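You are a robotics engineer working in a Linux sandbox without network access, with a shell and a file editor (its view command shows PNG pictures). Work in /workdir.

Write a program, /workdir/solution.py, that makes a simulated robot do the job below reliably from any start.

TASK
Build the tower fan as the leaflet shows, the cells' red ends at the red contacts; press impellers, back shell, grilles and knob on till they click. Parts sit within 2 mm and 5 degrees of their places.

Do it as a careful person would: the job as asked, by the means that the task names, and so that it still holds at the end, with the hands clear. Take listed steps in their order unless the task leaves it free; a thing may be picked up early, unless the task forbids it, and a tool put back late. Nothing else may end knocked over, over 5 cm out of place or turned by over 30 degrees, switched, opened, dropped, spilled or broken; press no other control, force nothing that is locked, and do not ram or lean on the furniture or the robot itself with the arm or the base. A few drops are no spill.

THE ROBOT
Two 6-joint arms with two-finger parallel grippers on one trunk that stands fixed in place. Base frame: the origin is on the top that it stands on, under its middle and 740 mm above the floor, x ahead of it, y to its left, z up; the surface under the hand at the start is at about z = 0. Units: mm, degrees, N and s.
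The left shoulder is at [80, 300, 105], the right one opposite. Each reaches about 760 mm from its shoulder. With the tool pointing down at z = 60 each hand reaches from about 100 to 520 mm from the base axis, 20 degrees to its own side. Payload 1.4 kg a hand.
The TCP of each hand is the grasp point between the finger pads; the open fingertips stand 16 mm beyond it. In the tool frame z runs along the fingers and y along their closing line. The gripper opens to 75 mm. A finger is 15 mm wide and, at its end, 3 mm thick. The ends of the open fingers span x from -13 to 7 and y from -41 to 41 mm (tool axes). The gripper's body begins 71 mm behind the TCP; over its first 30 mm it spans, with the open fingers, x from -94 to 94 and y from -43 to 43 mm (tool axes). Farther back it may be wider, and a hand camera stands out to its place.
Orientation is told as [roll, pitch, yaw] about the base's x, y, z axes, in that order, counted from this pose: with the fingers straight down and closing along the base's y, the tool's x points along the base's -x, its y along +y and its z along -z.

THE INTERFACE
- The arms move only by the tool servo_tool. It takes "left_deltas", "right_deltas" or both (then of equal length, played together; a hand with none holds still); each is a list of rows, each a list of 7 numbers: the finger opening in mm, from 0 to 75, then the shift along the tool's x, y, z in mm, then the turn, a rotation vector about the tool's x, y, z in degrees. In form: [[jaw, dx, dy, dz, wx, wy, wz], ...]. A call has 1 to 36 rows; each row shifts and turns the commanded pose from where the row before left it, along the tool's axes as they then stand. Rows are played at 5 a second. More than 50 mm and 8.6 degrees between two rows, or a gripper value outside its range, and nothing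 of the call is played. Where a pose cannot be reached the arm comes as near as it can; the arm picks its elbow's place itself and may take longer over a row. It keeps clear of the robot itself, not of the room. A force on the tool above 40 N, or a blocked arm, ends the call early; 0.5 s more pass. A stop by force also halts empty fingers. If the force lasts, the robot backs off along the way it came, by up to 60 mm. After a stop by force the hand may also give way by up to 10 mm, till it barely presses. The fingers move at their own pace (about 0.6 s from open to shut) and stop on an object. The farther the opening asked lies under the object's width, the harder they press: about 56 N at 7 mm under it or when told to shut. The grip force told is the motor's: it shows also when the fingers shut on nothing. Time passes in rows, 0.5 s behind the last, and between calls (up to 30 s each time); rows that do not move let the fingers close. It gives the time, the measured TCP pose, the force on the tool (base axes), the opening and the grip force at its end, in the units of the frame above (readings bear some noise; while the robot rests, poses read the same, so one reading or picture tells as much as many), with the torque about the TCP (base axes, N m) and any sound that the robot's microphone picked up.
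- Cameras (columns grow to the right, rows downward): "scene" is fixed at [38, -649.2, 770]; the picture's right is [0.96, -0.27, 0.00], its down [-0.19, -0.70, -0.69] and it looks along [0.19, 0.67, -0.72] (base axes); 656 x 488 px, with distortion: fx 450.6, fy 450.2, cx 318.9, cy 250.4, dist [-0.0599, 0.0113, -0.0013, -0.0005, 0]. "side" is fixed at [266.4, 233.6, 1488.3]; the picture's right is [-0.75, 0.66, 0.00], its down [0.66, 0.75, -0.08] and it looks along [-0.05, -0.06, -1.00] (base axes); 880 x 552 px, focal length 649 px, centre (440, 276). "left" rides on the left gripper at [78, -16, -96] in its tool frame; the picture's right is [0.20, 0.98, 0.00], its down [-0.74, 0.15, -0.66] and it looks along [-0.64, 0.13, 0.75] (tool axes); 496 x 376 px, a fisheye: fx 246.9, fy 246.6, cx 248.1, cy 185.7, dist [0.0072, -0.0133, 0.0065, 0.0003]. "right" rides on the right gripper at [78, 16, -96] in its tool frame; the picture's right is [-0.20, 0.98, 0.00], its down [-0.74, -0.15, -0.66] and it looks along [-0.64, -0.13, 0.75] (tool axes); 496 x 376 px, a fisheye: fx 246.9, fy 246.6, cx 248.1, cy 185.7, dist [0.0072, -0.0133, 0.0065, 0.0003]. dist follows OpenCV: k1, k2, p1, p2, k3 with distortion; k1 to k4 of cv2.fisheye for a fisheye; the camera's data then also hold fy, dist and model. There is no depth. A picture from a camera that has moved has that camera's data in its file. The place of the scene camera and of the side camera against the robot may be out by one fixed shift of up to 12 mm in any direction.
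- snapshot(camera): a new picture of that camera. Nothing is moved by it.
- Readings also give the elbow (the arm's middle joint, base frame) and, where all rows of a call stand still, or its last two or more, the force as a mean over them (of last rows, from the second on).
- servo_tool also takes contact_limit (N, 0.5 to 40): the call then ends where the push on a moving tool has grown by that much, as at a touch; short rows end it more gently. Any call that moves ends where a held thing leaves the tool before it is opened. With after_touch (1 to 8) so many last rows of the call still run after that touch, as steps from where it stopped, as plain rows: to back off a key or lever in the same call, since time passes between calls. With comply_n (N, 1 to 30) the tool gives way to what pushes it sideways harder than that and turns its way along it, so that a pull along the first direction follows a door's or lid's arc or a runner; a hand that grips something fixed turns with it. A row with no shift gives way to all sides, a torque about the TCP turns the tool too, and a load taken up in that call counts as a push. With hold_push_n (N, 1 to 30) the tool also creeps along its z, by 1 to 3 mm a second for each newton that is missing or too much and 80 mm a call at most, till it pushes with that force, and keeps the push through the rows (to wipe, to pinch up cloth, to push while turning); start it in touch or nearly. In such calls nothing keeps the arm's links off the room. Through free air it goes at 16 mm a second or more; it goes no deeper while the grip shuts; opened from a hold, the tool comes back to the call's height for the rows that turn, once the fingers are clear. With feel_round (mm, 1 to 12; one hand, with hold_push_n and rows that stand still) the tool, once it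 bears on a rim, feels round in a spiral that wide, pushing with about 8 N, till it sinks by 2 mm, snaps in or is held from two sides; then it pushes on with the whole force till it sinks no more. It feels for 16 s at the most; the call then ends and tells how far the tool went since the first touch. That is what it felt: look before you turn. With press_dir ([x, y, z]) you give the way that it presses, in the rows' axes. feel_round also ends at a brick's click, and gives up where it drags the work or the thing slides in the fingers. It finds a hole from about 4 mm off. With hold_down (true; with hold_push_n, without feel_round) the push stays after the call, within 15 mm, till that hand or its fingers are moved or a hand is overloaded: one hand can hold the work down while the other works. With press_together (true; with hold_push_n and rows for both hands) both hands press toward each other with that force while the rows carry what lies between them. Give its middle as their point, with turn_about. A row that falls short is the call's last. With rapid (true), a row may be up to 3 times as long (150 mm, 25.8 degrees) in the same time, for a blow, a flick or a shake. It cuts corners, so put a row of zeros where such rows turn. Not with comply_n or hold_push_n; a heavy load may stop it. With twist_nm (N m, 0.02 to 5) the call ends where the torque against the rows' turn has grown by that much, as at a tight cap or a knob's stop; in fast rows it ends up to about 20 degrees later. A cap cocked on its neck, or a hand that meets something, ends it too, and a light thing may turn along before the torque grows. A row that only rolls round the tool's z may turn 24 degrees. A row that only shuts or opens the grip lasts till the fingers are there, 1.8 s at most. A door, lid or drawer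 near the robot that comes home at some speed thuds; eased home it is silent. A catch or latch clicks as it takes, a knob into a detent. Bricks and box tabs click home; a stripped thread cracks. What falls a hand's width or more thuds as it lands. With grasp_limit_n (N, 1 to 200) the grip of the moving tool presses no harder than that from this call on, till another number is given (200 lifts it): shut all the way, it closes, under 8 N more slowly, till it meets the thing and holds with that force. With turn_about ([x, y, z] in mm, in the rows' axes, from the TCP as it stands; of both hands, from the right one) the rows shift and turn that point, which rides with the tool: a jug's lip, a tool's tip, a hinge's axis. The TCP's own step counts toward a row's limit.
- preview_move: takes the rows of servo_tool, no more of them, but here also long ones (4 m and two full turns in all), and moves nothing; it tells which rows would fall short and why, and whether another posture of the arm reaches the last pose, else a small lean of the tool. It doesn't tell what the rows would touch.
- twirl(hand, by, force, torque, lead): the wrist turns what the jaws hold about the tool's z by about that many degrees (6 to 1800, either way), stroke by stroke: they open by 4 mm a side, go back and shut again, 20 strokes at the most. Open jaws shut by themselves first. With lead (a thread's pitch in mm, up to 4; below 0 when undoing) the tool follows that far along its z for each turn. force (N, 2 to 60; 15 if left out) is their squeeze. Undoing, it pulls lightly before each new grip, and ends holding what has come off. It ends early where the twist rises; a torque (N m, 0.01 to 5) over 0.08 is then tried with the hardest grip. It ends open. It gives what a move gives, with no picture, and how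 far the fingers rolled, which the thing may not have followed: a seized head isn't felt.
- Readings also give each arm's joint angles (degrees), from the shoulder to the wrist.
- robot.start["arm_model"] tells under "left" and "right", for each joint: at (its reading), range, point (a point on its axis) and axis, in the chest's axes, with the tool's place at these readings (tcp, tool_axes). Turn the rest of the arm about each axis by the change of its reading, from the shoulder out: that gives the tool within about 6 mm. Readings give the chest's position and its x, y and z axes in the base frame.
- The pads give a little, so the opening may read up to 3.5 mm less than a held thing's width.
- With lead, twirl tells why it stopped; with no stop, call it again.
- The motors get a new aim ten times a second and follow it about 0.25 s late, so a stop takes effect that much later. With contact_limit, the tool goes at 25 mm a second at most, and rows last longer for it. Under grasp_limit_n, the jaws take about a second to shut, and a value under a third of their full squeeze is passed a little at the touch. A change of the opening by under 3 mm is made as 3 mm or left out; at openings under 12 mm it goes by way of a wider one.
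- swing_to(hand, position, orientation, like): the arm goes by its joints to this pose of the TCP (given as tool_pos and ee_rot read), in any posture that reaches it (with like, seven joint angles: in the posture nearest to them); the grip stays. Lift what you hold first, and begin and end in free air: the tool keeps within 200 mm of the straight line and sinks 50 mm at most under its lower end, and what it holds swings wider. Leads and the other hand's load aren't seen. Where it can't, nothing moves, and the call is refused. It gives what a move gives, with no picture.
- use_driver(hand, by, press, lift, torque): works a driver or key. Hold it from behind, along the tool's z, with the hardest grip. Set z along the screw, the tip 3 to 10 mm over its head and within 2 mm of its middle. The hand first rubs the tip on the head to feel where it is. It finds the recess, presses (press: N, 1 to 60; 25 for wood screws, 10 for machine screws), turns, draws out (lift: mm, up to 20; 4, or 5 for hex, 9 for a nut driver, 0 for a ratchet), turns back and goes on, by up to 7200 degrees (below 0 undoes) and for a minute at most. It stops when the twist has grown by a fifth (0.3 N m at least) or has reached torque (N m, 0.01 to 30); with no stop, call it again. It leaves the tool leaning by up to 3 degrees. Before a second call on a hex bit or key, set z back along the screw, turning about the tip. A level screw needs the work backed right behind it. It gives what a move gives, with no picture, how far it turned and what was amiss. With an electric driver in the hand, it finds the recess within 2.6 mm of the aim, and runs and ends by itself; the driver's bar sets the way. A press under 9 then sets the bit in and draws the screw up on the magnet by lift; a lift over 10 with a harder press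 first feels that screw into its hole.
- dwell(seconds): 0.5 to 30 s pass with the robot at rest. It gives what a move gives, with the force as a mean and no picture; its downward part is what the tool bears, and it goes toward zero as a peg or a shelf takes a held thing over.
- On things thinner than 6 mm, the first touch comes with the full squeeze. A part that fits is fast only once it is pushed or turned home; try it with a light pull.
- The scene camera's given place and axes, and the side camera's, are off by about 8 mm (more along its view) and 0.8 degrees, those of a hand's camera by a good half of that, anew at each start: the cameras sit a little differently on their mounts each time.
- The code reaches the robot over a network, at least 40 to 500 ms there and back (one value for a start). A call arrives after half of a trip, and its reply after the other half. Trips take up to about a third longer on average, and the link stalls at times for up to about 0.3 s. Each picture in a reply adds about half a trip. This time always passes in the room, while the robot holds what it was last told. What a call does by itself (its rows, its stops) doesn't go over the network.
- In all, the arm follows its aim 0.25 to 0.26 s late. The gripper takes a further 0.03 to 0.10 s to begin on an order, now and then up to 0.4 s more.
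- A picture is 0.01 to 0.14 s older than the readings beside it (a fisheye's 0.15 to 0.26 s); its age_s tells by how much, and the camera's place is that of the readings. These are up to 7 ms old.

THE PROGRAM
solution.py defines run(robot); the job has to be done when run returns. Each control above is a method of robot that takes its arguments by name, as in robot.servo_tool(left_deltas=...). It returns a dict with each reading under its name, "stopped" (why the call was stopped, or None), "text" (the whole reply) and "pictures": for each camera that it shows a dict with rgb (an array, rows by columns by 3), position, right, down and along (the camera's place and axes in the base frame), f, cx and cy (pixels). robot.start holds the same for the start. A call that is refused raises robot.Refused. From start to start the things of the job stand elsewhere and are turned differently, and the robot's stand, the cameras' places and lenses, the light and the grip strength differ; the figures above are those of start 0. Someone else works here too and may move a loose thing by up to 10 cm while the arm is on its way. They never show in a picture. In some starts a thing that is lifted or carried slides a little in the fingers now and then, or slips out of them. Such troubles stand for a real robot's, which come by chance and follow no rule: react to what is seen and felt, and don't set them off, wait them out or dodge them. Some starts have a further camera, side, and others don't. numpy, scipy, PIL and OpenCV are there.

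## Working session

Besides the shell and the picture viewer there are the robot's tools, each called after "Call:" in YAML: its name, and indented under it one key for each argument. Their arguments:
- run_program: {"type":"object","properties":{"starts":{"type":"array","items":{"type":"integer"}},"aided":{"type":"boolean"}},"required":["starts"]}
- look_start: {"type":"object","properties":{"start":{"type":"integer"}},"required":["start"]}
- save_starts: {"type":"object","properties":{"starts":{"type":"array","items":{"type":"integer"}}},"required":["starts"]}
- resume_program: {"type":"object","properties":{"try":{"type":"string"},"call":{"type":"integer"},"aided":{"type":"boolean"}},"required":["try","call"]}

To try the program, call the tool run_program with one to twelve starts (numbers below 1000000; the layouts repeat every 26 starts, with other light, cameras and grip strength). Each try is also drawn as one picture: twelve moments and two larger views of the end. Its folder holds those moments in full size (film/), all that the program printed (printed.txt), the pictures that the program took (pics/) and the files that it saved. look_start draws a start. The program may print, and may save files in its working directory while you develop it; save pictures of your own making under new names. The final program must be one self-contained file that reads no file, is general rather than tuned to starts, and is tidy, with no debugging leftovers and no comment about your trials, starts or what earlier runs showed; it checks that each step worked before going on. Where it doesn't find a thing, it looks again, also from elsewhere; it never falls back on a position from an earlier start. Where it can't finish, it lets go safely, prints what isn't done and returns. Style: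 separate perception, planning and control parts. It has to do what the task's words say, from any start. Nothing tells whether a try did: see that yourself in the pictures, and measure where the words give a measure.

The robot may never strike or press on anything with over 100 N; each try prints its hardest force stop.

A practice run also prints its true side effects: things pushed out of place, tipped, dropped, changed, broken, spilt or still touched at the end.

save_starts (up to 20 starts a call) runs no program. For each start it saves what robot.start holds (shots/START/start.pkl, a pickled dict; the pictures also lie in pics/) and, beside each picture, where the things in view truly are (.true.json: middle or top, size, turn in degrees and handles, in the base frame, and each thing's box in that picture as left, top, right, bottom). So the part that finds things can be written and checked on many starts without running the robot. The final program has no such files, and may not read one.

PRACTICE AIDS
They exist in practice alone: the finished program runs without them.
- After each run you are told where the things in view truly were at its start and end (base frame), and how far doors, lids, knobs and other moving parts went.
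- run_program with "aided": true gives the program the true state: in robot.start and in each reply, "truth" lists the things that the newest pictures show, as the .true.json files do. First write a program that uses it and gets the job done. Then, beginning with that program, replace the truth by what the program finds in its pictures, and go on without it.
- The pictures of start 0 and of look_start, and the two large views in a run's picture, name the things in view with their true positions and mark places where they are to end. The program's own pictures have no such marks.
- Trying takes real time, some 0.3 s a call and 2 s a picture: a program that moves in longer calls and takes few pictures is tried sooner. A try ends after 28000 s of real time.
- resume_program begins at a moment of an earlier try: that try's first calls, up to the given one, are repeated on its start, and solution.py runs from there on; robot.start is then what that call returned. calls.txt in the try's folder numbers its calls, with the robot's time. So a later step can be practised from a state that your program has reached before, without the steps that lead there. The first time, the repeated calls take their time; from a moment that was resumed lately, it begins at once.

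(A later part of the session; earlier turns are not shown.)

```bash
cd /workdir && sed -n 1760,2306p fan.py
```

```text
        aims = self.aims_for(path)[::-math.ceil(len(path) / 36)][::-1]
        tools = [self.aim] + [forward(self.side, aim) for aim in aims]
        rows = [self.row(before, tool) for before, tool in itertools.pairwise(tools)]
        return not any('fall short' in key for key in self.robot.preview_move(**{self.hand + '_deltas': rows}))

    def follow(self, path, jaw=None, rest=1, free=True, force=0.0):
        """Moves along a path of link angles, and bears down with a force. In free air it learns from where it ends."""
        start, aims = self.angles, [aim + self.bearing_down(force) for aim in self.aims_for(path)]
        self.send(aims + aims[-1:] * rest, jaw)
        if free and rest:
            run = path[-1] - (path[-3] if len(path) > 2 else start)
            miss = (abs(run) > 0.5) * np.clip(path[-1] - self.angles, -0.5, 0.5)
            self.bias = np.clip(self.bias + 0.12 * miss, -0.6, 0.6)
            self.drag = np.clip(self.drag + 0.05 * miss * np.sign(run), 0.2, 1.3)

    def go_straight(self, tool, step=12, free=True, force=0.0):
        path = straight(self.rig, self.tool, tool, step)
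        if len(path) > 2 and not self.reaches(path):
            raise Trouble(f'the robot is in the way of its {self.hand} arm')
        self.follow(path, free=free, force=force)

    def rise(self, height):
        self.go_straight(raised(self.tool, height), 8, False)

    def relax(self):
        self.send([self.q + self.bias])

    def grip(self, jaw):
        self.relax()
        self.send([inverse(self.side, self.aim)], jaw)

    def grips(self, width):
        """Shuts the fingers, and tells whether they hold a thing of a width. If not, opens them again."""
        opening = self.jaw
        self.grip(0)
        holding = abs(self.width - width) < 3.5
        if not holding:
            self.grip(opening)
        return holding

    def lower(self, tool, slack):
        """Comes straight down to a pose, and tries again till its height is right within slack.

        The table may hold a fingertip up a little, so more is allowed at a touch, and from try to try.
        """
        allowance, most = np.zeros(3), 3.5
        for extra in (0, *np.linspace(0, most, 6)):
            self.go_straight(pose(allowance) @ tool, 5, False)
            miss = (self.tool - tool)[:3, 3]
            touches = miss[2] > 0 and self.reply[self.hand + '_ft_force'][2] > 9
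            if abs(miss[2]) < slack + (most if touches else extra) and norm(miss[:2]) < 3.5 + extra / 2:
                return
            if touches:
                raise Trouble(f'the {self.hand} hand has come down on something')
            allowance = np.clip(allowance - 0.35 * miss, -3, 3)
            self.go_straight(raised(tool, 9), 5)
        raise Trouble(f'the {self.hand} hand does not get down to its place')

    def sinking(self):
        """The joints' turns that lower the tool by a millimetre."""
        return np.linalg.solve(jacobian(self.side, self.angles, self.tool[:3, 3]), [0, 0, -1, 0, 0, 0])

    def settle(self, tool):
        """Comes closely to a pose near by. Each joint backs off first, since it can't make a very small step."""
        goal = reach(self.rig, tool, 1.0)
        if goal is None:
            raise Trouble(f'the {self.hand} arm does not reach its place')
        back = 4 * self.sinking()
        back = np.where(abs(back) > 0.1, np.sign(back), np.where(self.way < 0, -1, 1)) * np.maximum(abs(back), 0.9)
        for _ in range(5):
            miss = twist_of(inv(tool) @ self.tool)
            if norm(miss[:2]) < 2.2 and abs(miss[2]) < 2 and norm(miss[3:]) < 1:
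                return
            self.follow([goal - back] * 2 + [goal - back / 2, goal])

    def dipped(self, held, depth):
        """The links' angles when the shoulder alone has lowered a frame that is held in the tool by a depth."""
        slope = jacobian(self.side, self.angles, (self.tool @ held)[:3, 3])[2, 1]
        return self.angles - SHOULDER_ALONE * depth / slope

    def poised(self, held, tool, height):
        """The pose near by from which the shoulder alone lowers a held frame by a height to a pose of the tool."""
        return self.rig.tool(self.dipped(held, -height)) @ inv(self.tool) @ tool

    def miss(self, held, frame, span):
        """By how much a held frame would miss another if the shoulder lowered it: x, y, and the turn at span mm."""
        at = self.rig.tool(self.dipped(held, (self.tool @ held - frame)[2, 3])) @ held
        return np.array([*(frame - at)[:2, 3], wrap(yaw_of(frame) - yaw_of(at)) * RAD * span])

    def trim(self, held, frame, span, slack):
        """Turns the wrist, in several tries, till a held frame would miss another by less than slack."""
        allowance, resting = np.zeros(6), (self.q + self.bias)[:3]
        for _ in range(10):
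            miss = self.miss(held, frame, span)
            miss[2] *= abs(miss[2]) > 0.7 * slack
            slope = jacobian(self.side, self.angles, (self.tool @ held)[:3, 3])[[0, 1, 5], 3:]
            slope[2] *= RAD * max(span, 1)
            turn = np.linalg.solve(slope, miss)
            turn = np.append(np.zeros(3), turn * (abs(turn) * norm(slope.T) > 0.7 * slack))
            if not slack < norm(miss) < 9 or not turn.any():
                return
            goal = self.angles + turn
            first, last = self.aims_for([goal - np.sign(turn) * np.where(abs(turn) < 0.5, 0.9, 0.2), goal])
            first[:3] = last[:3] = resting
            self.send([first] * 2 + [last + allowance * (turn != 0)] * 2)
            allowance += 0.25 * (turn != 0) * (goal - self.angles)

    def bearing_down(self, force):
        """How far beyond the joints their aims must lie for the hand, or what it holds, to press down with a force."""
        at = (self.tool @ self.load.held if self.load else self.tool)[:3, 3]
        return -force * jacobian(self.side, self.angles, at)[2] / RAD / 1000 / STIFFNESS

    def press(self, force):
        lead = np.sign(self.sinking()) * (abs(self.sinking()) > 0.02) * self.friction(self.q) / 2
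        self.send([self.q + self.bias + lead + self.bearing_down(force)] * 3)


# ================================================= control: moving and looking about

SCAN = np.array([[10, 7, 95, 72, 60, 95], [-14, 8, 84, 74, 79, 85], [20, 8, 92, 75, 90, 20], [-4, 10, 90, 84, 106, -32],
                 [14, -12, 125, 83, 138, -80], [29, -13, 127, 74, 136, -103]], float)


class Workplace:
    """Both arms, and what they know of the room."""

    def __init__(self, robot):
        self.world = World()
        self.arms = [Arm(robot, hand) for hand in SIDES]
        self.rigs = [arm.rig for arm in self.arms]
        self.parked = set()

    def arm_of(self, rig):
        return self.arms[self.rigs.index(rig)]

    @contextlib.contextmanager
    def minding(self, rig, tool):
        """Remembers a pose of the tool if the step that goes there doesn't work."""
        try:
            yield
        except Trouble as trouble:
            self.world.mishaps.append((rig, tool, 0.3 if isinstance(trouble, Displaced) else 1.0))
            raise

    def cross(self, arm, goal, jaw, rest):
        arm.aim_here()
        hand = hand_balls(arm.side, round(max(jaw or 0, arm.width)))
        if arm.load:
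            hand = np.vstack([hand, load_balls(arm.load.part.kind, arm.load.held)])
        step = 3 if arm.load else 5.5
        paths = [] if goal is None else routes(Space(self.world, arm.rig), arm.angles, goal, hand, step)
        path = next(filter(arm.reaches, itertools.islice(paths, 5)), None)
        if path is None:
            raise Trouble(f'the {arm.hand} arm has no way to its place')
        arm.follow(path, jaw, rest)

    def park(self, arm):
        if arm not in self.parked:
            self.cross(arm, arm.rig.angles(parking(self.world, arm.side)[0], 0), None, 0)
            self.parked.add(arm)

    def travel(self, arm, goal, jaw=None):
        """Takes an arm to link angles, with the other arm out of its way."""
        for other in self.arms:
            if other is not arm:
                self.park(other)
        self.parked.discard(arm)
        self.cross(arm, goal, jaw, 2)

    def survey(self):
        """Looks over the table with both hands, finds the parts, and calibrates the arms on them."""
        world = self.world
        for arm in self.arms:
            arm.aim_here()
        for turn in (0, 8, 16):
            if world.shell is None:
                for arm in self.arms:
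                    self.scan(arm, SCAN - (turn, turn / 2, 0, 0, 0, 0))
                world.shell = find_shell(world.views, front_outline, SHELL_TOP)
        if world.shell is None:
            raise Impasse('the front shell is not to be seen')
        world.draw_map()
        self.calibrate_on_shell(True)
        self.calibrate_on_shell(False)
        for arm in self.arms:
            world.views += self.views_of_shell(arm)
        sightings = self.calibrate_on_shell(False)
        for _ in range(2):
            world.start_over()
            for view in world.views:
                world.take_stock(view)
            calibrate_on_parts(world, self.rigs, sightings)
        world.draw_map()
        for _ in range(6):
            if any(world.lacks(kind) for kind in KIT):
                self.look_further()

    def scan(self, arm, postures):
        """Looks round from high up, and sees from the fingers, open and shut, how the camera sits on the hand."""
        views = []
        for count, goal in enumerate(postures):
            path = [lifted(arm.rig, angles, 125) for angles in between(arm.angles, goal, 6)]
            arm.follow(path + [goal], 0 if count % 2 else 75, rest=2)
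            views.append(arm.snapshot())
        arm.rig.learn_mount([view.picture for view in views[:5]])
        for view in views:
            hide_hand(view.picture, arm.rig.mount)
        self.world.views += views

    def views_of_shell(self, arm):
        views = []
        for goal in shell_views(self.world, arm.rig):
            with contextlib.suppress(Trouble):
                self.travel(arm, goal, 0)
                views.append(arm.look())
        return views

    def calibrate_on_shell(self, widely):
        world = self.world
        sightings = [(view, 'shell', fit) for view in world.views
                     for fit in [sight_front_shell(view, world.shell, widely)] if fit]
        places = {'shell': world.shell}
        calibrate(self.rigs, places, sightings, 5)
        world.shell = places['shell']
        return sightings

    def look_further(self, missed=None):
        """Looks where parts are likeliest to lie unseen. One of a kind that is missed may also lie askew."""
        rig, goal = best_view(self.world, self.rigs)
        with contextlib.suppress(Trouble), self.minding(rig, rig.tool(goal)):
            self.travel(self.arm_of(rig), goal, 0)
            view = self.arm_of(rig).look()
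            self.world.seek_back_shell([view])
            self.world.take_stock(view)
            for seen in detect_askew(view, missed) if missed and not self.world.of_kind(missed) else []:
                self.world.note_askew(view, missed, seen)

    def search(self, kind):
        """Looks from place to place till a loose part of a kind is known."""
        for _ in range(30):
            if self.world.of_kind(kind):
                return
            self.look_further(kind)
        raise Impasse(f'no {kind.name} is to be seen')


# ================================================================== control: the job

NUDGES = [(0, 0), (0, 0), (1.2, 0), (-1.2, 0), (0, 1), (0, -1), (2.4, 0), (-2.4, 0)]
CRADLE_LIFTS = (2.0, 3.3)                               # a cell in its cradle is taken higher, over the slot's walls
POISE = 4.5                                             # a part is lined up this far over an entry
SEATED = 2.6                                            # a part that is no higher over its seat has gone in


@dataclass
class Load:
    """A held part, with its pose in the tool's frame as it was gripped and as it was last seen."""
    part: Part
    grasp: Grasp
    gripped: np.ndarray
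    held: np.ndarray


class Builder(Workplace):
    """Takes the parts one by one and builds them in."""

    def __init__(self, robot):
        super().__init__(robot)
        self.shell = None                               # the front shell's pose as the working arm last saw it
        self.misfits = []                               # the kind of each part that did not go in

    def build(self):
        self.survey()
        for kind, count in KIT.items():
            for _ in range(7 + 5 * count):
                if free_seats(self.world, kind) and self.misfits.count(kind) < 4:
                    self.search(kind)
                    try:
                        self.advance(kind)
                    except Trouble as trouble:
                        print(f'Trying again: {trouble}.')
                        self.recover()
            if free_seats(self.world, kind):
                raise Impasse(f'the {kind.name} could not be built in')

    def advance(self, kind):
        """Builds in a part of a kind, or moves it to where it can be taken for that."""
        plan = plan_next(self.world, self.rigs, kind)
        if plan is None:
            for part in self.world.of_kind(kind):
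                self.world.lose(part, part.pose)
            raise Trouble(f'no arm can take the {kind.name} where it seems to lie')
        rig, arm = plan.take.rig, self.arm_of(plan.take.rig)
        with self.minding(rig, plan.take.tool(grasp_frame(kind, plan.part.pose))):
            self.take(arm, plan.part, plan.take)
        with self.minding(rig, plan.put.tool(self.world.shell @ plan.frame if plan.seated else plan.frame)):
            if plan.seated:
                self.insert(arm, plan)
                self.check_seated(arm, plan)
            else:
                self.put_down(arm, plan.put, plan.frame)

    def recover(self):
        """Gets the hands free and clear after a step that did not work."""
        for arm in self.arms:
            for _ in range(4):
                with contextlib.suppress(Trouble):
                    self.clear(arm)
                    break
            else:
                raise Impasse(f'the {arm.hand} hand does not get clear')

    def clear(self, arm):
        if arm.load and arm.width < arm.load.grasp.width - 7:
            self.world.lose(arm.load.part, levelled(arm.tool, 0))
            arm.load = None
        if arm not in self.parked and arm.tool[2, 3] < 115:
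            arm.rise(min(55, 120 - arm.tool[2, 3]))
        if arm.load:
            self.put_down(arm, arm.load.grasp, grasp_frame(arm.load.part.kind, arm.load.part.pose))

    def finish(self):
        for arm in self.arms:
            with contextlib.suppress(Trouble):
                self.clear(arm)
            with contextlib.suppress(Trouble):
                self.park(arm)

    # ------------------------------------------------------------ on the table

    def take(self, arm, part, grasp):
        """Grasps a part that lies on the table, and lifts it."""
        kind, planned = part.kind, grasp_frame(part.kind, part.pose)
        self.travel(arm, stance(arm.rig, raised(grasp.tool(planned), HOVER)), grasp.opening)
        view = arm.look()
        self.world.take_stock(view)
        seen, tool = self.aim_at(view, part, grasp, planned, 18)
        fresh = rated_on_table(Space(self.world, arm.rig, part), grasp, grasp_frame(kind, part.pose))
        if fresh is None or fresh.ease < min(grasp.ease - 10, EASY):
            raise Displaced(f'there is less room round the {kind.name} than it seemed')
        arm.go_straight(raised(tool, APPROACH), 15)
        seen, tool = self.aim_at(arm.look(), part, grasp, planned, 4)
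        for lift in CRADLE_LIFTS if part.pose[2, 3] == CRADLE_HEIGHT else (0,):
            arm.lower(raised(tool, lift), 1.1 if kind is CELL else 2)
            held = inv(arm.tool) @ seen @ grasp.rolled
            held[1, 3] = 0
            if arm.grips(grasp.width):
                break
            arm.rise(10)
        else:
            raise Trouble(f'the fingers do not shut on the {kind.name}')
        arm.load = Load(part, grasp, held, held)
        self.world.loose.remove(part)
        arm.rise(25)
        self.sight_load(arm, arm.look())

    def aim_at(self, view, part, grasp, planned, doubt):
        """A loose part's pose as a view shows it, and the tool's pose on it."""
        seen = locate(view, part, doubt) if part in self.world.loose else None
        if seen is None:
            self.world.lose(part, part.pose)
            self.world.note_askew(view, part.kind, sight_askew(view, part.kind, [part.pose], doubt))
            raise Displaced(f'the {part.kind.name} is not where it was')
        part.pose = seen if Part(part.kind, seen).askew else levelled(seen, lying_height(part.kind, seen))
        frame = grasp_frame(part.kind, seen)
        shift = twist_of(inv(planned) @ frame)
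        if norm(shift[:2]) > 20 or abs(shift[5]) > 10:
            raise Displaced(f'the {part.kind.name} has moved')
        return seen, grasp.tool(frame)

    def put_down(self, arm, grasp, frame):
        """Puts the held part down at a frame on the table."""
        load = arm.load
        self.travel(arm, stance(arm.rig, raised(grasp.placing(load.held, frame), 35)))
        self.sight_load(arm, arm.look())
        tool = grasp.placing(load.held, frame)
        arm.go_straight(raised(tool, 7), 10)
        self.sink(arm, tool, -1.5)
        load.part.pose = levelled(arm.tool @ load.held @ inv(grasp.rolled), frame[2, 3])
        self.world.loose.append(load.part)
        self.let_go(arm, grasp.opening)

    def sink(self, arm, tool, low, entry=math.inf):
        """Lowers the held part in light steps toward a pose of the tool, till it is that low over it or stops.

        Down to the height entry only the shoulder turns, which keeps the part best in line. Gives the height.
        """
        held, stalls = arm.load.held, 0
        height = ((arm.tool - tool) @ held)[2, 3]
        while height > low and stalls < 3:
            if height > entry - 1.5 > 0:
                arm.follow([arm.dipped(held, max(4, height - entry + 2.5))], rest=2, free=False, force=2.5 * stalls)
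            else:
                arm.go_straight(raised(tool, height - 4), 2.5, False, 2.5 * stalls)
            height, before = ((arm.tool - tool) @ held)[2, 3], height
            stalls = stalls + 1 if before - height < 1 else 0
        return height

    def let_go(self, arm, jaw):
        kind = arm.load.part.kind
        arm.grip(jaw)
        arm.load = None
        arm.rise(max(40, max(top for *_, top in kind.bodies) - HANDLING[kind].height + 15))

    def sight_load(self, arm, view):
        """Updates the pose of the held part, which may have slid in the fingers, from a view."""
        load, kind = arm.load, arm.load.part.kind
        if arm.width < load.grasp.width - 7:
            raise Displaced(f'the {kind.name} has slipped out')
        load.held = arm.rig.mount @ fit_held(view.picture, kind, arm.rig.mount, load.gripped).seen_at

    # ------------------------------------------------------------ in the shell

    def insert(self, arm, plan):
        """Lowers the held part into its seat and presses it home. Where it catches, it tries a little aside."""
        kind, how = plan.part.kind, HANDLING[plan.part.kind]
        self.shell = self.world.shell
        self.travel(arm, stance(arm.rig, raised(self.seating(arm, plan), how.clear + 12)))
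        self.sight_both(arm)
        slide = inv(arm.load.gripped) @ arm.load.held
        if slide[2, 3] < -4.5 or tilt_of(slide) > 4:
            raise Displaced(f'the {kind.name} has slid in the fingers')
        tool = raised(self.over_entry(arm, plan, how.entries[0]), how.clear - how.entries[0] - POISE)
        arm.go_straight(tool, 5)
        arm.settle(tool)
        arm.clicked = False
        for entry in how.entries:
            if not any(self.lead_in(arm, plan, entry, nudge) for nudge in NUDGES):
                self.misfits.append(kind)
                raise Trouble(f'the {kind.name} does not go in')

    def seating(self, arm, plan, nudge=(0, 0)):
        """The tool's pose that brings the held part to its seat, moved by a nudge."""
        return plan.put.placing(arm.load.held, self.shell @ flat(*nudge) @ plan.frame)

    def over_entry(self, arm, plan, entry, nudge=(0, 0)):
        """The tool's pose a little over an entry, so tilted that the shoulder brings the part level to its last one."""
        last = HANDLING[plan.part.kind].entries[-1]
        return arm.poised(arm.load.held, raised(self.seating(arm, plan, nudge), last), entry - last + POISE)

    def sight_assembly(self, arm, view):
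        """Updates the front shell's pose from a view. Tells whether that shows it."""
        world, hidden, covered = self.world, view.picture.hidden, False
        if arm.load:
            hidden = hiding(view.picture, arm.load.part.kind, inv(arm.rig.mount) @ arm.load.held)
            covered = arm.load.part.kind is BACK
        fit = fit_assembly(view, world.shell, world.built, hidden, covered)
        if fit.matched < 20 or fit.support < (0.45 if covered else 0.6):
            return False
        self.shell = view.camera @ fit.seen_at
        world.shell = moved(world.shell, twist_of(inv(world.shell) @ self.shell) * (0.2, 0.2, 0, 0, 0, 0.2))
        return True

    def sight_both(self, arm):
        view = arm.look()
        self.sight_load(arm, view)
        self.sight_assembly(arm, view)

    def lead_in(self, arm, plan, entry, nudge):
        """Brings the held part down past an entry and, if that is its last, home. Tells whether that worked."""
        how = HANDLING[plan.part.kind]
        self.line_up(arm, plan, entry, nudge)
        tool = self.seating(arm, plan, nudge)
        if entry == how.entries[-1]:
            height = self.sink(arm, tool, 1, entry)
            worked = (height < SEATED + how.clicks or arm.clicked) and self.press_home(arm, plan)
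        else:
            height = self.sink(arm, tool, entry - 2, entry)
            worked = height < entry - 2
        if not worked:
            arm.go_straight(raised(tool, max(entry + 8.5, height + 5)), 6, False)
            arm.aim_here()
        return worked

    def line_up(self, arm, plan, entry, nudge):
        """Brings the held part closely over an entry, moved by a nudge."""
        kind, how = plan.part.kind, HANDLING[plan.part.kind]
        span = max(math.hypot(x, y) + radius for x, y, radius, _ in kind.bodies) if how.across else 0
        for _ in range(4):
            self.hover(arm, self.over_entry(arm, plan, entry, nudge))
            self.sight_both(arm)
            held = arm.load.held @ flat(0, 0, how.mouth)
            frame = raised(self.seating(arm, plan, nudge), entry) @ held
            if norm(arm.miss(held, frame, span)) < how.slack:
                return
            arm.trim(held, frame, span, 0.75 * how.slack)

    def hover(self, arm, tool):
        """Comes down to a pose of the tool, unless the hand is near it."""
        off = (arm.tool - tool) @ arm.load.held[:, 3]
        astray = norm(off[:2]) > 6 or norm(rotvec(inv(tool) @ arm.tool)[:2]) > 1.5
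        if off[2] < (2.5 if astray else -2.5):
            arm.go_straight(raised(tool, 4), 6, False)
        if astray or abs(off[2]) > 2.5:
            arm.go_straight(tool, 6)

    def press_home(self, arm, plan):
        """Presses the held part down; one that clicks, harder and harder till it does. Tells whether it is home."""
        clicks = HANDLING[plan.part.kind].clicks
        for force in (14, 18, 22, 26, 30, 33) if clicks else (5,):
            if not arm.clicked:
                arm.press(force)
        arm.relax()
        self.sight_both(arm)
        return arm.clicked if clicks else ((arm.tool - self.seating(arm, plan)) @ arm.load.held)[2, 3] < SEATED

    def check_seated(self, arm, plan):
        """Lets go of a part that has gone in, and looks whether it sits in its place. If not, grips it again."""
        kind, how, world, load, tool = plan.part.kind, HANDLING[plan.part.kind], self.world, arm.load, arm.tool
        yaw = yaw_of(plan.frame if how.across else inv(self.shell) @ tool @ load.held)
        part = Part(kind, flat(*plan.frame[:3, 3], yaw))
        world.built.append(part)
        self.let_go(arm, arm.width + how.release)
        for rise in (0, 15, 15):
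            if rise:
                arm.rise(rise)
            view = arm.look()
            shell_seen = self.sight_assembly(arm, view)
            if shell_seen and sits(view, self.shell, part, world.built):
                return
        if not shell_seen:
            raise Impasse('the front shell has left its place')
        if how.clicks or not self.grip_again(arm, load, tool):
            raise Impasse(f'the {kind.name} does not sit in its place')
        world.built.remove(part)
        self.misfits.append(kind)
        raise Trouble(f'the {kind.name} sat askew')

    def grip_again(self, arm, load, tool):
        """Goes back to a pose of the tool where a part was let go. Tells whether the hand holds it again."""
        with contextlib.suppress(Trouble):
            arm.go_straight(raised(tool, APPROACH), 15)
            arm.lower(tool, 2.5)
            if arm.grips(load.grasp.width):
                arm.load = load
        return arm.load is load


def run(robot):
    builder = Builder(robot)
    try:
        builder.build()
        print('The fan is built.')
    except (Impasse, robot.Refused) as impasse:
        left = ', '.join(kind.name for kind in KIT if free_seats(builder.world, kind))
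        print(f'Not done, as {impasse}. Still to be built in: {left or "nothing"}.')
    builder.finish()
```

```bash
cd /workdir && cp -r src src_bak_034 && cp fan.py cand_034.py && cp fan.py solution.py && python3 -c "import ast;ast.parse(open('solution.py').read())" && grep -nE "open\(|pickle|truth|import " solution.py
```

```text
6:import contextlib
7:import functools
8:import itertools
9:import math
10:from dataclasses import dataclass, replace
11:from typing import Callable
13:import cv2
14:import numpy as np
```

Call:
run_program:
  starts: [234,240,241,242,244,246,250,252,254,256,257,258]

```text
start 234: the program ran to its end; ended at 1168 s after 891 calls; force stops 0; side effects: none; picture: runs/034_start234/film.png
truly, at the start (base frame, mm): tower fan motor middle [151.0, 450.0, 20.0], turned 158.0 degrees; air duct middle [159.0, -46.0, 13.0], turned 29.0 degrees; tower fan motor middle [513.0, 507.0, 20.0], turned 20.0 degrees; air duct middle [201.0, -200.0, 13.0], turned 16.0 degrees; tower fan motor middle [252.0, 446.0, 20.0], turned 152.0 degrees; air duct middle [345.0, -344.0, 13.0], turned 18.0 degrees; red-tipped cell middle [332.0, 369.0, 17.0], turned -78.0 degrees; red-tipped cell middle [538.0, 389.0, 9.0], turned -43.0 degrees; control board middle [468.0, -158.0, 26.0], turned 75.0 degrees; impeller middle [457.0, 245.0, 7.0], turned -2.0 degrees; impeller middle [443.0, 346.0, 7.0], turned -135.0 degrees; impeller middle [314.0, 566.0, 7.0], turned 86.0 degrees; tower fan back shell middle [383.0, 138.0, 21.0], turned -89.0 degrees; speed knob middle [396.0, -222.0, 8.0], turned -150.0 degrees; inlet grille middle [341.0, -118.0, 6.0], turned 146.0 degrees; inlet grille middle [227.0, -379.0, 6.0], turned 1.0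 degrees
truly, at the end (base frame, mm): tower fan motor middle [281.0, -15.0, 29.0], turned -9.0 degrees; air duct middle [280.0, 109.0, 50.0], turned 16.0 degrees; tower fan motor middle [280.0, 109.0, 29.0], turned 20.0 degrees; air duct middle [280.0, 47.0, 50.0], turned 94.0 degrees; tower fan motor middle [280.0, 47.0, 29.0], turned 31.0 degrees; air duct middle [281.0, -15.0, 50.0], turned 123.0 degrees; red-tipped cell middle [265.0, 182.0, 30.0], turned -90.0 degrees; red-tipped cell middle [296.0, 182.0, 30.0], turned -90.0 degrees; control board middle [280.0, 240.0, 48.0], turned -90.0 degrees; impeller middle [280.0, 47.0, 49.0], turned 155.0 degrees; impeller middle [281.0, -15.0, 49.0], turned -51.0 degrees; tower fan back shell middle [281.0, 109.0, 47.0], turned -90.0 degrees; speed knob middle [280.0, 240.0, 72.0], turned -151.0 degrees; inlet grille middle [281.0, 109.0, 70.0], turned -4.0 degrees; inlet grille middle [280.0, -15.0, 70.0], turned 136.0 degrees; inlet grille middle [280.0, 47.0, 70.0], turned -6.0 degrees
Trying again: the duct is not where it was.
The fan is built.

start 240: the program ran to its end; ended at 1329 s after 962 calls; force stops 0; side effects: none; picture: runs/034_start240/film.png
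truly, at the start (base frame, mm): tower fan motor middle [333.0, 62.0, 20.0], turned 174.0 degrees; air duct middle [116.0, -451.0, 13.0], turned -26.0 degrees; tower fan motor middle [307.0, 214.0, 20.0], turned -40.0 degrees; air duct middle [159.0, -162.0, 13.0], turned -143.0 degrees; tower fan motor middle [486.0, 211.0, 20.0], turned -95.0 degrees; air duct middle [170.0, -268.0, 13.0], turned 110.0 degrees; red-tipped cell middle [453.0, 117.0, 9.0], turned 17.0 degrees; red-tipped cell middle [561.0, 87.0, 9.0], turned 64.0 degrees; control board middle [334.0, -554.0, 26.0], turned -149.0 degrees; impeller middle [204.0, 49.0, 7.0], turned 106.0 degrees; impeller middle [169.0, 110.0, 7.0], turned 80.0 degrees; impeller middle [44.0, 152.0, 7.0], turned -144.0 degrees; tower fan back shell middle [381.0, -154.0, 21.0], turned -93.0 degrees; speed knob middle [450.0, -112.0, 8.0], turned 109.0 degrees; inlet grille middle [528.0, -480.0, 6.0], turned -106.0 degrees; inlet grille middle [455.0, -385.0, 6.0], turned 23.0 degrees
truly, at the end (base frame, mm): tower fan motor middle [280.0, -191.0, 29.0], turned -65.0 degrees; air duct middle [280.0, -253.0, 50.0], turned 79.0 degrees; tower fan motor middle [280.0, -253.0, 29.0], turned -86.0 degrees; air duct middle [280.0, -191.0, 50.0], turned -82.0 degrees; tower fan motor middle [280.0, -315.0, 29.0], turned 145.0 degrees; air duct middle [279.0, -315.0, 50.0], turned 50.0 degrees; red-tipped cell middle [295.0, -118.0, 30.0], turned -90.0 degrees; red-tipped cell middle [264.0, -118.0, 30.0], turned -90.0 degrees; control board middle [280.0, -60.0, 48.0], turned -90.0 degrees; impeller middle [280.0, -191.0, 49.0], turned 109.0 degrees; impeller middle [280.0, -253.0, 49.0], turned 95.0 degrees; impeller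 middle [280.0, -315.0, 49.0], turned 57.0 degrees; tower fan back shell middle [280.0, -191.0, 47.0], turned -90.0 degrees; speed knob middle [280.0, -60.0, 72.0], turned 139.0 degrees; inlet grille middle [280.0, -191.0, 70.0], turned -1.0 degrees; inlet grille middle [280.0, -315.0, 70.0], turned -8.0 degrees
Trying again: the left arm was stopped: left hand out of reach, approached as far as the arm can.
The fan is built.

start 241: the program ran to its end; ended at 1013 s after 737 calls; force stops 0; side effects: tw cell1 is still touched; picture: runs/034_start241/film.png
truly, at the start (base frame, mm): tower fan motor middle [255.0, 241.0, 20.0], turned -66.0 degrees; air duct middle [133.0, -584.0, 13.0], turned -121.0 degrees; tower fan motor middle [113.0, 69.0, 20.0], turned 88.0 degrees; air duct middle [354.0, -526.0, 13.0], turned 13.0 degrees; tower fan motor middle [469.0, 173.0, 20.0], turned -147.0 degrees; air duct middle [255.0, -648.0, 13.0], turned 129.0 degrees; red-tipped cell middle [340.0, 56.0, 9.0], turned 2.0 degrees; red-tipped cell middle [587.0, 72.0, 9.0], turned -94.0 degrees; control board middle [439.0, -510.0, 26.0], turned -5.0 degrees; impeller middle [174.0, -14.0, 7.0], turned 134.0 degrees; impeller middle [363.0, 8.0, 7.0], turned -103.0 degrees; impeller middle [383.0, 259.0, 7.0], turned 94.0 degrees; tower fan back shell middle [417.0, -212.0, 21.0], turned -70.0 degrees; speed knob middle [214.0, -575.0, 8.0], turned 63.0 degrees; inlet grille middle [169.0, -263.0, 6.0], turned -127.0 degrees; inlet grille middle [548.0, -510.0, 6.0], turned -171.0 degrees
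truly, at the end (base frame, mm): tower fan motor middle [280.0, -252.0, 29.0], turned -95.0 degrees; air duct middle [280.0, -314.0, 50.0], turned -135.0 degrees; tower fan motor middle [280.0, -190.0, 29.0], turned 102.0 degrees; air duct middle [280.0, -190.0, 50.0], turned 147.0 degrees; tower fan motor middle [281.0, -314.0, 29.0], turned 4.0 degrees; air duct middle [280.0, -252.0, 50.0], turned -36.0 degrees; red-tipped cell middle [265.0, -116.0, 30.0], turned -90.0 degrees; red-tipped cell middle [139.0, -484.0, 127.0], turned 118.0 degrees; control board middle [439.0, -510.0, 26.0], turned -5.0 degrees; impeller middle [280.0, -252.0, 49.0], turned 159.0 degrees; impeller middle [280.0, -190.0, 49.0], turned -116.0 degrees; impeller middle [281.0, -314.0, 49.0], turned -130.0 degrees; tower fan back shell middle [417.0, -212.0, 21.0], turned -70.0 degrees; speed knob middle [214.0, -575.0, 8.0], turned 63.0 degrees; inlet grille middle [169.0, -263.0, 6.0], turned -127.0 degrees; inlet grille middle [548.0, -510.0, 6.0], turned -171.0 degrees
Trying again: the cell is not where it was.
Trying again: the cell has slid in the fingers.
Not done, as the right hand does not get clear. Still to be built in: cell, board, back shell, grille, knob.

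start 242: the program ran to its end; ended at 959 s after 744 calls; force stops 0; side effects: none; picture: runs/034_start242/film.png
truly, at the start (base frame, mm): tower fan motor middle [46.0, 123.0, 20.0], turned -24.0 degrees; air duct middle [127.0, -160.0, 13.0], turned -166.0 degrees; tower fan motor middle [178.0, 154.0, 20.0], turned -121.0 degrees; air duct middle [244.0, -335.0, 13.0], turned -69.0 degrees; tower fan motor middle [271.0, 340.0, 20.0], turned 31.0 degrees; air duct middle [449.0, -236.0, 13.0], turned 15.0 degrees; red-tipped cell middle [404.0, 188.0, 9.0], turned 26.0 degrees; red-tipped cell middle [541.0, 317.0, 9.0], turned -2.0 degrees; control board middle [462.0, 42.0, 26.0], turned -171.0 degrees; impeller middle [307.0, 233.0, 7.0], turned -161.0 degrees; impeller middle [351.0, 299.0, 7.0], turned 159.0 degrees; impeller middle [370.0, 397.0, 7.0], turned 30.0 degrees; tower fan back shell middle [384.0, -15.0, 21.0], turned -88.0 degrees; speed knob middle [277.0, -255.0, 8.0], turned -16.0 degrees; inlet grille middle [146.0, -64.0, 6.0], turned 139.0 degrees; inlet grille middle [518.0, -386.0, 6.0], turned -33.0 degrees
truly, at the end (base frame, mm): tower fan motor middle [280.0, -114.0, 29.0], turned -129.0 degrees; air duct middle [280.0, -114.0, 50.0], turned -105.0 degrees; tower fan motor middle [280.0, -53.0, 29.0], turned -16.0 degrees; air duct middle [280.0, 9.0, 50.0], turned 67.0 degrees; tower fan motor middle [280.0, 9.0, 29.0], turned -74.0 degrees; air duct middle [280.0, -53.0, 50.0], turned 90.0 degrees; red-tipped cell middle [295.0, 82.0, 30.0], turned -90.0 degrees; red-tipped cell middle [264.0, 82.0, 30.0], turned -90.0 degrees; control board middle [280.0, 140.0, 48.0], turned 90.0 degrees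; impeller middle [280.0, -114.0, 49.0], turned 123.0 degrees; impeller middle [280.0, -53.0, 49.0], turned 68.0 degrees; impeller middle [280.0, 9.0, 49.0], turned -68.0 degrees; tower fan back shell middle [280.0, 9.0, 47.0], turned -90.0 degrees; speed knob middle [280.0, 140.0, 72.0], turned 74.0 degrees; inlet grille middle [280.0, 10.0, 70.0], turned 154.0 degrees; inlet grille middle [279.0, -114.0, 70.0], turned 117.0 degrees
The fan is built.

start 244: the program ran to its end; ended at 1488 s after 919 calls; force stops 0; side effects: none; picture: runs/034_start244/film.png
truly, at the start (base frame, mm): tower fan motor middle [340.0, 672.0, 20.0], turned 3.0 degrees; air duct middle [152.0, 197.0, 13.0], turned -156.0 degrees; tower fan motor middle [205.0, 515.0, 20.0], turned 25.0 degrees; air duct middle [248.0, -128.0, 13.0], turned -68.0 degrees; tower fan motor middle [128.0, 613.0, 20.0], turned 31.0 degrees; air duct middle [108.0, -155.0, 13.0], turned 68.0 degrees; red-tipped cell middle [307.0, 548.0, 17.0], turned -85.0 degrees; red-tipped cell middle [558.0, 530.0, 9.0], turned -168.0 degrees; control board middle [342.0, -84.0, 26.0], turned 3.0 degrees; impeller middle [368.0, 450.0, 7.0], turned -37.0 degrees; impeller middle [436.0, 550.0, 7.0], turned -119.0 degrees; impeller middle [403.0, 696.0, 7.0], turned -82.0 degrees; tower fan back shell middle [403.0, 161.0, 21.0], turned -94.0 degrees; speed knob middle [244.0, -220.0, 8.0], turned 109.0 degrees; inlet grille middle [428.0, -161.0, 6.0], turned 173.0 degrees; inlet grille middle [140.0, 36.0, 6.0], turned -143.0 degrees
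truly, at the end (base frame, mm): tower fan motor middle [280.0, 210.0, 29.0], turned 137.0 degrees; air duct middle [280.0, 147.0, 50.0], turned 132.0 degrees; tower fan motor middle [280.0, 147.0, 29.0], turned -125.0 degrees; air duct middle [280.0, 209.0, 50.0], turned -165.0 degrees; tower fan motor middle [280.0, 86.0, 29.0], turned -133.0 degrees; air duct middle [281.0, 86.0, 50.0], turned -27.0 degrees; red-tipped cell middle [265.0, 282.0, 30.0], turned -90.0 degrees; red-tipped cell middle [295.0, 282.0, 30.0], turned -90.0 degrees; control board middle [279.0, 340.0, 48.0], turned 90.0 degrees; impeller middle [280.0, 147.0, 49.0], turned -157.0 degrees; impeller middle [280.0, 86.0, 49.0], turned 121.0 degrees; impeller middle [280.0, 210.0, 49.0], turned 115.0 degrees; tower fan back shell middle [280.0, 209.0, 47.0], turned -90.0 degrees; speed knob middle [279.0, 340.0, 72.0], turned -41.0 degrees; inlet grille middle [280.0, 86.0, 70.0], turned -111.0 degrees; inlet grille middle [280.0, 148.0, 70.0], turned 172.0 degrees
Trying again: the impeller is not where it was.
Trying again: there is less room round the cell than it seemed.
The fan is built.

start 246: the program ran to its end; ended at 1593 s after 1198 calls; force stops 0; side effects: none; picture: runs/034_start246/film.png
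truly, at the start (base frame, mm): tower fan motor middle [145.0, -51.0, 20.0], turned 17.0 degrees; air duct middle [126.0, -441.0, 13.0], turned 9.0 degrees; tower fan motor middle [213.0, 275.0, 20.0], turned 101.0 degrees; air duct middle [476.0, -474.0, 13.0], turned 18.0 degrees; tower fan motor middle [170.0, 421.0, 20.0], turned -15.0 degrees; air duct middle [307.0, -387.0, 13.0], turned 9.0 degrees; red-tipped cell middle [450.0, 143.0, 17.0], turned -100.0 degrees; red-tipped cell middle [537.0, 225.0, 9.0], turned 106.0 degrees; control board middle [335.0, -296.0, 26.0], turned 143.0 degrees; impeller middle [250.0, 201.0, 7.0], turned -72.0 degrees; impeller middle [367.0, 269.0, 7.0], turned 7.0 degrees; impeller middle [444.0, 376.0, 7.0], turned -67.0 degrees; tower fan back shell middle [387.0, -95.0, 21.0], turned -92.0 degrees; speed knob middle [471.0, -56.0, 8.0], turned 75.0 degrees; inlet grille middle [115.0, -183.0, 6.0], turned -98.0 degrees; inlet grille middle [244.0, -549.0, 6.0], turned 84.0 degrees
truly, at the end (base frame, mm): tower fan motor middle [280.0, -151.0, 29.0], turned 33.0 degrees; air duct middle [280.0, -150.0, 50.0], turned 100.0 degrees; tower fan motor middle [280.0, -213.0, 29.0], turned 69.0 degrees; air duct middle [279.0, -213.0, 50.0], turned -150.0 degrees; tower fan motor middle [279.0, -89.0, 29.0], turned 178.0 degrees; air duct middle [279.0, -89.0, 50.0], turned 108.0 degrees; red-tipped cell middle [295.0, -16.0, 30.0], turned -90.0 degrees; red-tipped cell middle [264.0, -16.0, 30.0], turned -90.0 degrees; control board middle [280.0, 42.0, 48.0], turned -90.0 degrees; impeller middle [280.0, -213.0, 49.0], turned -40.0 degrees; impeller middle [280.0, -151.0, 49.0], turned -9.0 degrees; impeller middle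 [279.0, -89.0, 49.0], turned -173.0 degrees; tower fan back shell middle [280.0, -89.0, 47.0], turned -90.0 degrees; speed knob middle [280.0, 42.0, 72.0], turned 104.0 degrees; inlet grille middle [280.0, -89.0, 70.0], turned 170.0 degrees; inlet grille middle [279.0, -213.0, 70.0], turned -127.0 degrees
Trying again: the motor is not where it was.
Trying again: the back shell does not go in.
Trying again: the knob has slid in the fingers.
The fan is built.

start 250: the program ran to its end; ended at 1034 s after 792 calls; force stops 0; side effects: none; picture: runs/034_start250/film.png
truly, at the start (base frame, mm): tower fan motor middle [243.0, 491.0, 20.0], turned -40.0 degrees; air duct middle [300.0, -264.0, 13.0], turned -45.0 degrees; tower fan motor middle [-33.0, 486.0, 20.0], turned 164.0 degrees; air duct middle [367.0, 66.0, 13.0], turned 9.0 degrees; tower fan motor middle [273.0, 642.0, 20.0], turned 164.0 degrees; air duct middle [230.0, -126.0, 13.0], turned 135.0 degrees; red-tipped cell middle [233.0, 567.0, 9.0], turned 173.0 degrees; red-tipped cell middle [412.0, 537.0, 9.0], turned -49.0 degrees; control board middle [63.0, 127.0, 26.0], turned 43.0 degrees; impeller middle [301.0, 392.0, 7.0], turned -168.0 degrees; impeller middle [-68.0, 402.0, 7.0], turned -73.0 degrees; impeller middle [106.0, 594.0, 7.0], turned -94.0 degrees; tower fan back shell middle [282.0, 196.0, 21.0], turned -94.0 degrees; speed knob middle [305.0, -61.0, 8.0], turned 163.0 degrees; inlet grille middle [374.0, -127.0, 6.0], turned 109.0 degrees; inlet grille middle [125.0, -36.0, 6.0], turned -139.0 degrees
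truly, at the end (base frame, mm): tower fan motor middle [180.0, 149.0, 29.0], turned -174.0 degrees; air duct middle [181.0, 88.0, 50.0], turned 32.0 degrees; tower fan motor middle [181.0, 88.0, 29.0], turned -45.0 degrees; air duct middle [181.0, 211.0, 50.0], turned 41.0 degrees; tower fan motor middle [180.0, 211.0, 29.0], turned 61.0 degrees; air duct middle [181.0, 149.0, 50.0], turned 15.0 degrees; red-tipped cell middle [165.0, 284.0, 30.0], turned -90.0 degrees; red-tipped cell middle [196.0, 284.0, 30.0], turned -90.0 degrees; control board middle [180.0, 342.0, 48.0], turned -90.0 degrees; impeller middle [180.0, 149.0, 49.0], turned 59.0 degrees; impeller middle [180.0, 211.0, 49.0], turned 122.0 degrees; impeller middle [181.0, 88.0, 49.0], turned 102.0 degrees; tower fan back shell middle [180.0, 211.0, 47.0], turned -90.0 degrees; speed knob middle [180.0, 342.0, 72.0], turned -123.0 degrees; inlet grille middle [180.0, 149.0, 70.0], turned 169.0 degrees; inlet grille middle [180.0, 211.0, 70.0], turned -154.0 degrees
The fan is built.

start 252: the program ran to its end; ended at 1558 s after 1047 calls; force stops 0; side effects: none; picture: runs/034_start252/film.png
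truly, at the start (base frame, mm): tower fan motor middle [158.0, 663.0, 20.0], turned 104.0 degrees; air duct middle [428.0, -284.0, 13.0], turned -1.0 degrees; tower fan motor middle [138.0, 575.0, 20.0], turned -56.0 degrees; air duct middle [250.0, -66.0, 13.0], turned -84.0 degrees; tower fan motor middle [85.0, 429.0, 20.0], turned -109.0 degrees; air duct middle [141.0, -91.0, 13.0], turned 60.0 degrees; red-tipped cell middle [329.0, 482.0, 9.0], turned 150.0 degrees; red-tipped cell middle [425.0, 590.0, 9.0], turned 50.0 degrees; control board middle [356.0, -141.0, 26.0], turned 37.0 degrees; impeller middle [462.0, 366.0, 7.0], turned -110.0 degrees; impeller middle [172.0, 413.0, 7.0], turned -104.0 degrees; impeller middle [337.0, 734.0, 7.0], turned -17.0 degrees; tower fan back shell middle [377.0, 192.0, 21.0], turned -86.0 degrees; speed knob middle [179.0, -226.0, 8.0], turned 52.0 degrees; inlet grille middle [607.0, -63.0, 6.0], turned 118.0 degrees; inlet grille middle [328.0, -56.0, 6.0], turned 1.0 degrees
truly, at the end (base frame, mm): tower fan motor middle [280.0, 149.0, 29.0], turned -63.0 degrees; air duct middle [280.0, 87.0, 50.0], turned 87.0 degrees; tower fan motor middle [280.0, 87.0, 29.0], turned 137.0 degrees; air duct middle [280.0, 211.0, 50.0], turned -114.0 degrees; tower fan motor middle [280.0, 211.0, 29.0], turned 54.0 degrees; air duct middle [280.0, 149.0, 50.0], turned 74.0 degrees; red-tipped cell middle [295.0, 284.0, 30.0], turned -90.0 degrees; red-tipped cell middle [265.0, 284.0, 30.0], turned -90.0 degrees; control board middle [280.0, 342.0, 48.0], turned 90.0 degrees; impeller middle [280.0, 211.0, 49.0], turned 79.0 degrees; impeller middle [280.0, 87.0, 49.0], turned 64.0 degrees; impeller middle [280.0,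 149.0, 49.0], turned -115.0 degrees; tower fan back shell middle [280.0, 210.0, 47.0], turned -90.0 degrees; speed knob middle [280.0, 342.0, 72.0], turned -55.0 degrees; inlet grille middle [280.0, 149.0, 70.0], turned 117.0 degrees; inlet grille middle [280.0, 211.0, 70.0], turned -59.0 degrees
Trying again: the impeller has slid in the fingers.
The fan is built.

start 254: the program ran to its end; ended at 1138 s after 929 calls; force stops 0; side effects: none; picture: runs/034_start254/film.png
truly, at the start (base frame, mm): tower fan motor middle [465.0, 19.0, 20.0], turned 13.0 degrees; air duct middle [308.0, -302.0, 13.0], turned 16.0 degrees; tower fan motor middle [314.0, 450.0, 20.0], turned -137.0 degrees; air duct middle [187.0, -70.0, 13.0], turned -52.0 degrees; tower fan motor middle [252.0, 365.0, 20.0], turned 13.0 degrees; air duct middle [198.0, -423.0, 13.0], turned -55.0 degrees; red-tipped cell middle [319.0, 245.0, 9.0], turned -53.0 degrees; red-tipped cell middle [422.0, 409.0, 9.0], turned 142.0 degrees; control board middle [346.0, -511.0, 26.0], turned 151.0 degrees; impeller middle [95.0, -9.0, 7.0], turned 63.0 degrees; impeller middle [184.0, 229.0, 7.0], turned -66.0 degrees; impeller middle [112.0, 544.0, 7.0], turned 70.0 degrees; tower fan back shell middle [390.0, 10.0, 21.0], turned -90.0 degrees; speed knob middle [414.0, -353.0, 8.0], turned 7.0 degrees; inlet grille middle [398.0, -223.0, 6.0], turned 77.0 degrees; inlet grille middle [196.0, -221.0, 6.0], turned 48.0 degrees
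truly, at the end (base frame, mm): tower fan motor middle [280.0, -115.0, 29.0], turned -62.0 degrees; air duct middle [280.0, -53.0, 50.0], turned 105.0 degrees; tower fan motor middle [280.0, -53.0, 29.0], turned 103.0 degrees; air duct middle [280.0, 9.0, 50.0], turned -49.0 degrees; tower fan motor middle [280.0, 9.0, 29.0], turned -93.0 degrees; air duct middle [280.0, -115.0, 50.0], turned 98.0 degrees; red-tipped cell middle [265.0, 82.0, 30.0], turned -90.0 degrees; red-tipped cell middle [296.0, 82.0, 30.0], turned -90.0 degrees; impeller middle [280.0, -115.0, 49.0], turned 115.0 degrees; impeller middle [280.0, 9.0, 49.0], turned -170.0 degrees; impeller middle [280.0, -53.0, 49.0], turned 37.0 degrees; tower fan back shell middle [280.0, 9.0, 47.0], turned -90.0 degrees; speed knob middle [280.0, 140.0, 72.0], turned 81.0 degrees; inlet grille middle [280.0, 9.0, 70.0], turned 153.0 degrees; inlet grille middle [280.0, -115.0, 70.0], turned 138.0 degrees; inlet grille middle [280.0, -53.0, 70.0], turned -77.0 degrees
The fan is built.

start 256: the program ran to its end; ended at 1607 s after 1012 calls; force stops 0; side effects: none; picture: runs/034_start256/film.png
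truly, at the start (base frame, mm): tower fan motor middle [601.0, 495.0, 20.0], turned 39.0 degrees; air duct middle [157.0, 249.0, 13.0], turned 78.0 degrees; tower fan motor middle [126.0, 413.0, 20.0], turned 28.0 degrees; air duct middle [357.0, -84.0, 13.0], turned -42.0 degrees; tower fan motor middle [43.0, 562.0, 20.0], turned 142.0 degrees; air duct middle [357.0, -294.0, 13.0], turned -141.0 degrees; red-tipped cell middle [354.0, 547.0, 9.0], turned -96.0 degrees; red-tipped cell middle [441.0, 391.0, 9.0], turned -17.0 degrees; control board middle [314.0, -180.0, 26.0], turned -9.0 degrees; impeller middle [229.0, 451.0, 7.0], turned 166.0 degrees; impeller middle [417.0, 537.0, 7.0], turned -114.0 degrees; impeller middle [191.0, 655.0, 7.0], turned 8.0 degrees; tower fan back shell middle [385.0, 183.0, 21.0], turned -88.0 degrees; speed knob middle [146.0, 76.0, 8.0], turned 108.0 degrees; inlet grille middle [124.0, -64.0, 6.0], turned 130.0 degrees; inlet grille middle [246.0, -242.0, 6.0], turned 92.0 degrees
truly, at the end (base frame, mm): tower fan motor middle [280.0, 211.0, 29.0], turned -48.0 degrees; air duct middle [280.0, 211.0, 50.0], turned -21.0 degrees; tower fan motor middle [280.0, 149.0, 29.0], turned -77.0 degrees; air duct middle [280.0, 149.0, 50.0], turned 167.0 degrees; tower fan motor middle [281.0, 87.0, 29.0], turned -38.0 degrees; air duct middle [281.0, 87.0, 50.0], turned -47.0 degrees; red-tipped cell middle [295.0, 284.0, 30.0], turned -90.0 degrees; red-tipped cell middle [265.0, 284.0, 30.0], turned -90.0 degrees; control board middle [280.0, 342.0, 48.0], turned 90.0 degrees; impeller middle [280.0, 211.0, 49.0], turned 30.0 degrees; impeller middle [280.0, 149.0, 49.0], turned 97.0 degrees; impeller middle [281.0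, 87.0, 49.0], turned -157.0 degrees; tower fan back shell middle [280.0, 210.0, 47.0], turned -90.0 degrees; speed knob middle [280.0, 342.0, 72.0], turned -86.0 degrees; inlet grille middle [280.0, 149.0, 70.0], turned 115.0 degrees; inlet grille middle [280.0, 211.0, 70.0], turned 93.0 degrees
The fan is built.

start 257: the program ran to its end; ended at 1462 s after 994 calls; force stops 0; side effects: none; picture: runs/034_start257/film.png
truly, at the start (base frame, mm): tower fan motor middle [53.0, 114.0, 20.0], turned 149.0 degrees; air duct middle [371.0, -418.0, 13.0], turned 2.0 degrees; tower fan motor middle [196.0, 385.0, 20.0], turned -106.0 degrees; air duct middle [395.0, -304.0, 13.0], turned 74.0 degrees; tower fan motor middle [163.0, 99.0, 20.0], turned 157.0 degrees; air duct middle [201.0, -344.0, 13.0], turned 126.0 degrees; red-tipped cell middle [270.0, 137.0, 9.0], turned -97.0 degrees; red-tipped cell middle [525.0, 141.0, 9.0], turned 163.0 degrees; control board middle [277.0, -495.0, 26.0], turned 61.0 degrees; impeller middle [346.0, 142.0, 7.0], turned -40.0 degrees; impeller middle [481.0, 320.0, 7.0], turned -36.0 degrees; impeller middle [494.0, 246.0, 7.0], turned 101.0 degrees; tower fan back shell middle [424.0, -58.0, 21.0], turned -78.0 degrees; speed knob middle [468.0, -360.0, 8.0], turned 64.0 degrees; inlet grille middle [143.0, -63.0, 6.0], turned 173.0 degrees; inlet grille middle [549.0, -442.0, 6.0], turned -11.0 degrees
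truly, at the end (base frame, mm): tower fan motor middle [280.0, -214.0, 29.0], turned 74.0 degrees; air duct middle [280.0, -215.0, 50.0], turned 103.0 degrees; tower fan motor middle [280.0, -90.0, 29.0], turned 89.0 degrees; air duct middle [280.0, -91.0, 50.0], turned 164.0 degrees; tower fan motor middle [280.0, -152.0, 29.0], turned -159.0 degrees; air duct middle [280.0, -152.0, 50.0], turned -86.0 degrees; red-tipped cell middle [265.0, -17.0, 30.0], turned -90.0 degrees; red-tipped cell middle [296.0, -17.0, 30.0], turned -90.0 degrees; control board middle [281.0, 41.0, 48.0], turned -90.0 degrees; impeller middle [280.0, -90.0, 49.0], turned 6.0 degrees; impeller middle [280.0, -214.0, 49.0], turned 76.0 degrees; impeller middle [280.0, -152.0, 49.0], turned -4.0 degrees; tower fan back shell middle [280.0, -90.0, 47.0], turned -90.0 degrees; speed knob middle [281.0, 41.0, 72.0], turned -161.0 degrees; inlet grille middle [280.0, -152.0, 70.0], turned -172.0 degrees; inlet grille middle [280.0, -214.0, 70.0], turned -146.0 degrees
Trying again: the left arm was stopped: stopped in row 11 (left hand): the held thing left the tool; the commanded pose is now the measured one.
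Trying again: the cell is not where it was.
Trying again: the board is not where it was.
The fan is built.

start 258: the program ran to its end; ended at 1296 s after 869 calls; force stops 0; side effects: none; picture: runs/034_start258/film.png
truly, at the start (base frame, mm): tower fan motor middle [181.0, 566.0, 20.0], turned 108.0 degrees; air duct middle [306.0, -311.0, 13.0], turned -6.0 degrees; tower fan motor middle [153.0, 264.0, 20.0], turned -96.0 degrees; air duct middle [495.0, -196.0, 13.0], turned 98.0 degrees; tower fan motor middle [458.0, 384.0, 20.0], turned -47.0 degrees; air duct middle [221.0, -191.0, 13.0], turned 35.0 degrees; red-tipped cell middle [301.0, 371.0, 17.0], turned -95.0 degrees; red-tipped cell middle [344.0, 367.0, 17.0], turned -95.0 degrees; control board middle [450.0, -117.0, 26.0], turned 39.0 degrees; impeller middle [472.0, 235.0, 7.0], turned -123.0 degrees; impeller middle [141.0, 415.0, 7.0], turned 157.0 degrees; impeller middle [313.0, 464.0, 7.0], turned 125.0 degrees; tower fan back shell middle [392.0, 140.0, 21.0], turned -87.0 degrees; speed knob middle [403.0, -50.0, 8.0], turned -51.0 degrees; inlet grille middle [336.0, -120.0, 6.0], turned 25.0 degrees; inlet grille middle [154.0, -21.0, 6.0], turned 44.0 degrees
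truly, at the end (base frame, mm): tower fan motor middle [279.0, -13.0, 29.0], turned -59.0 degrees; air duct middle [280.0, 49.0, 50.0], turned 83.0 degrees; tower fan motor middle [280.0, 111.0, 29.0], turned 128.0 degrees; air duct middle [280.0, 111.0, 50.0], turned 175.0 degrees; tower fan motor middle [280.0, 49.0, 29.0], turned -152.0 degrees; air duct middle [280.0, -13.0, 50.0], turned 93.0 degrees; red-tipped cell middle [295.0, 184.0, 30.0], turned -90.0 degrees; red-tipped cell middle [264.0, 184.0, 30.0], turned -90.0 degrees; control board middle [280.0, 241.0, 48.0], turned -90.0 degrees; impeller middle [280.0, 111.0, 49.0], turned -123.0 degrees; impeller middle [280.0, 49.0, 49.0], turned 68.0 degrees; tower fan back shell middle [280.0, 110.0, 47.0], turned -90.0 degrees; speed knob middle [280.0, 241.0, 72.0], turned 10.0 degrees; inlet grille middle [279.0, -13.0, 70.0], turned 84.0 degrees; inlet grille middle [280.0, 111.0, 70.0], turned 29.0 degrees; inlet grille middle [280.0, 49.0, 70.0], turned 24.0 degrees
Trying again: the back shell has moved.
The fan is built.
```

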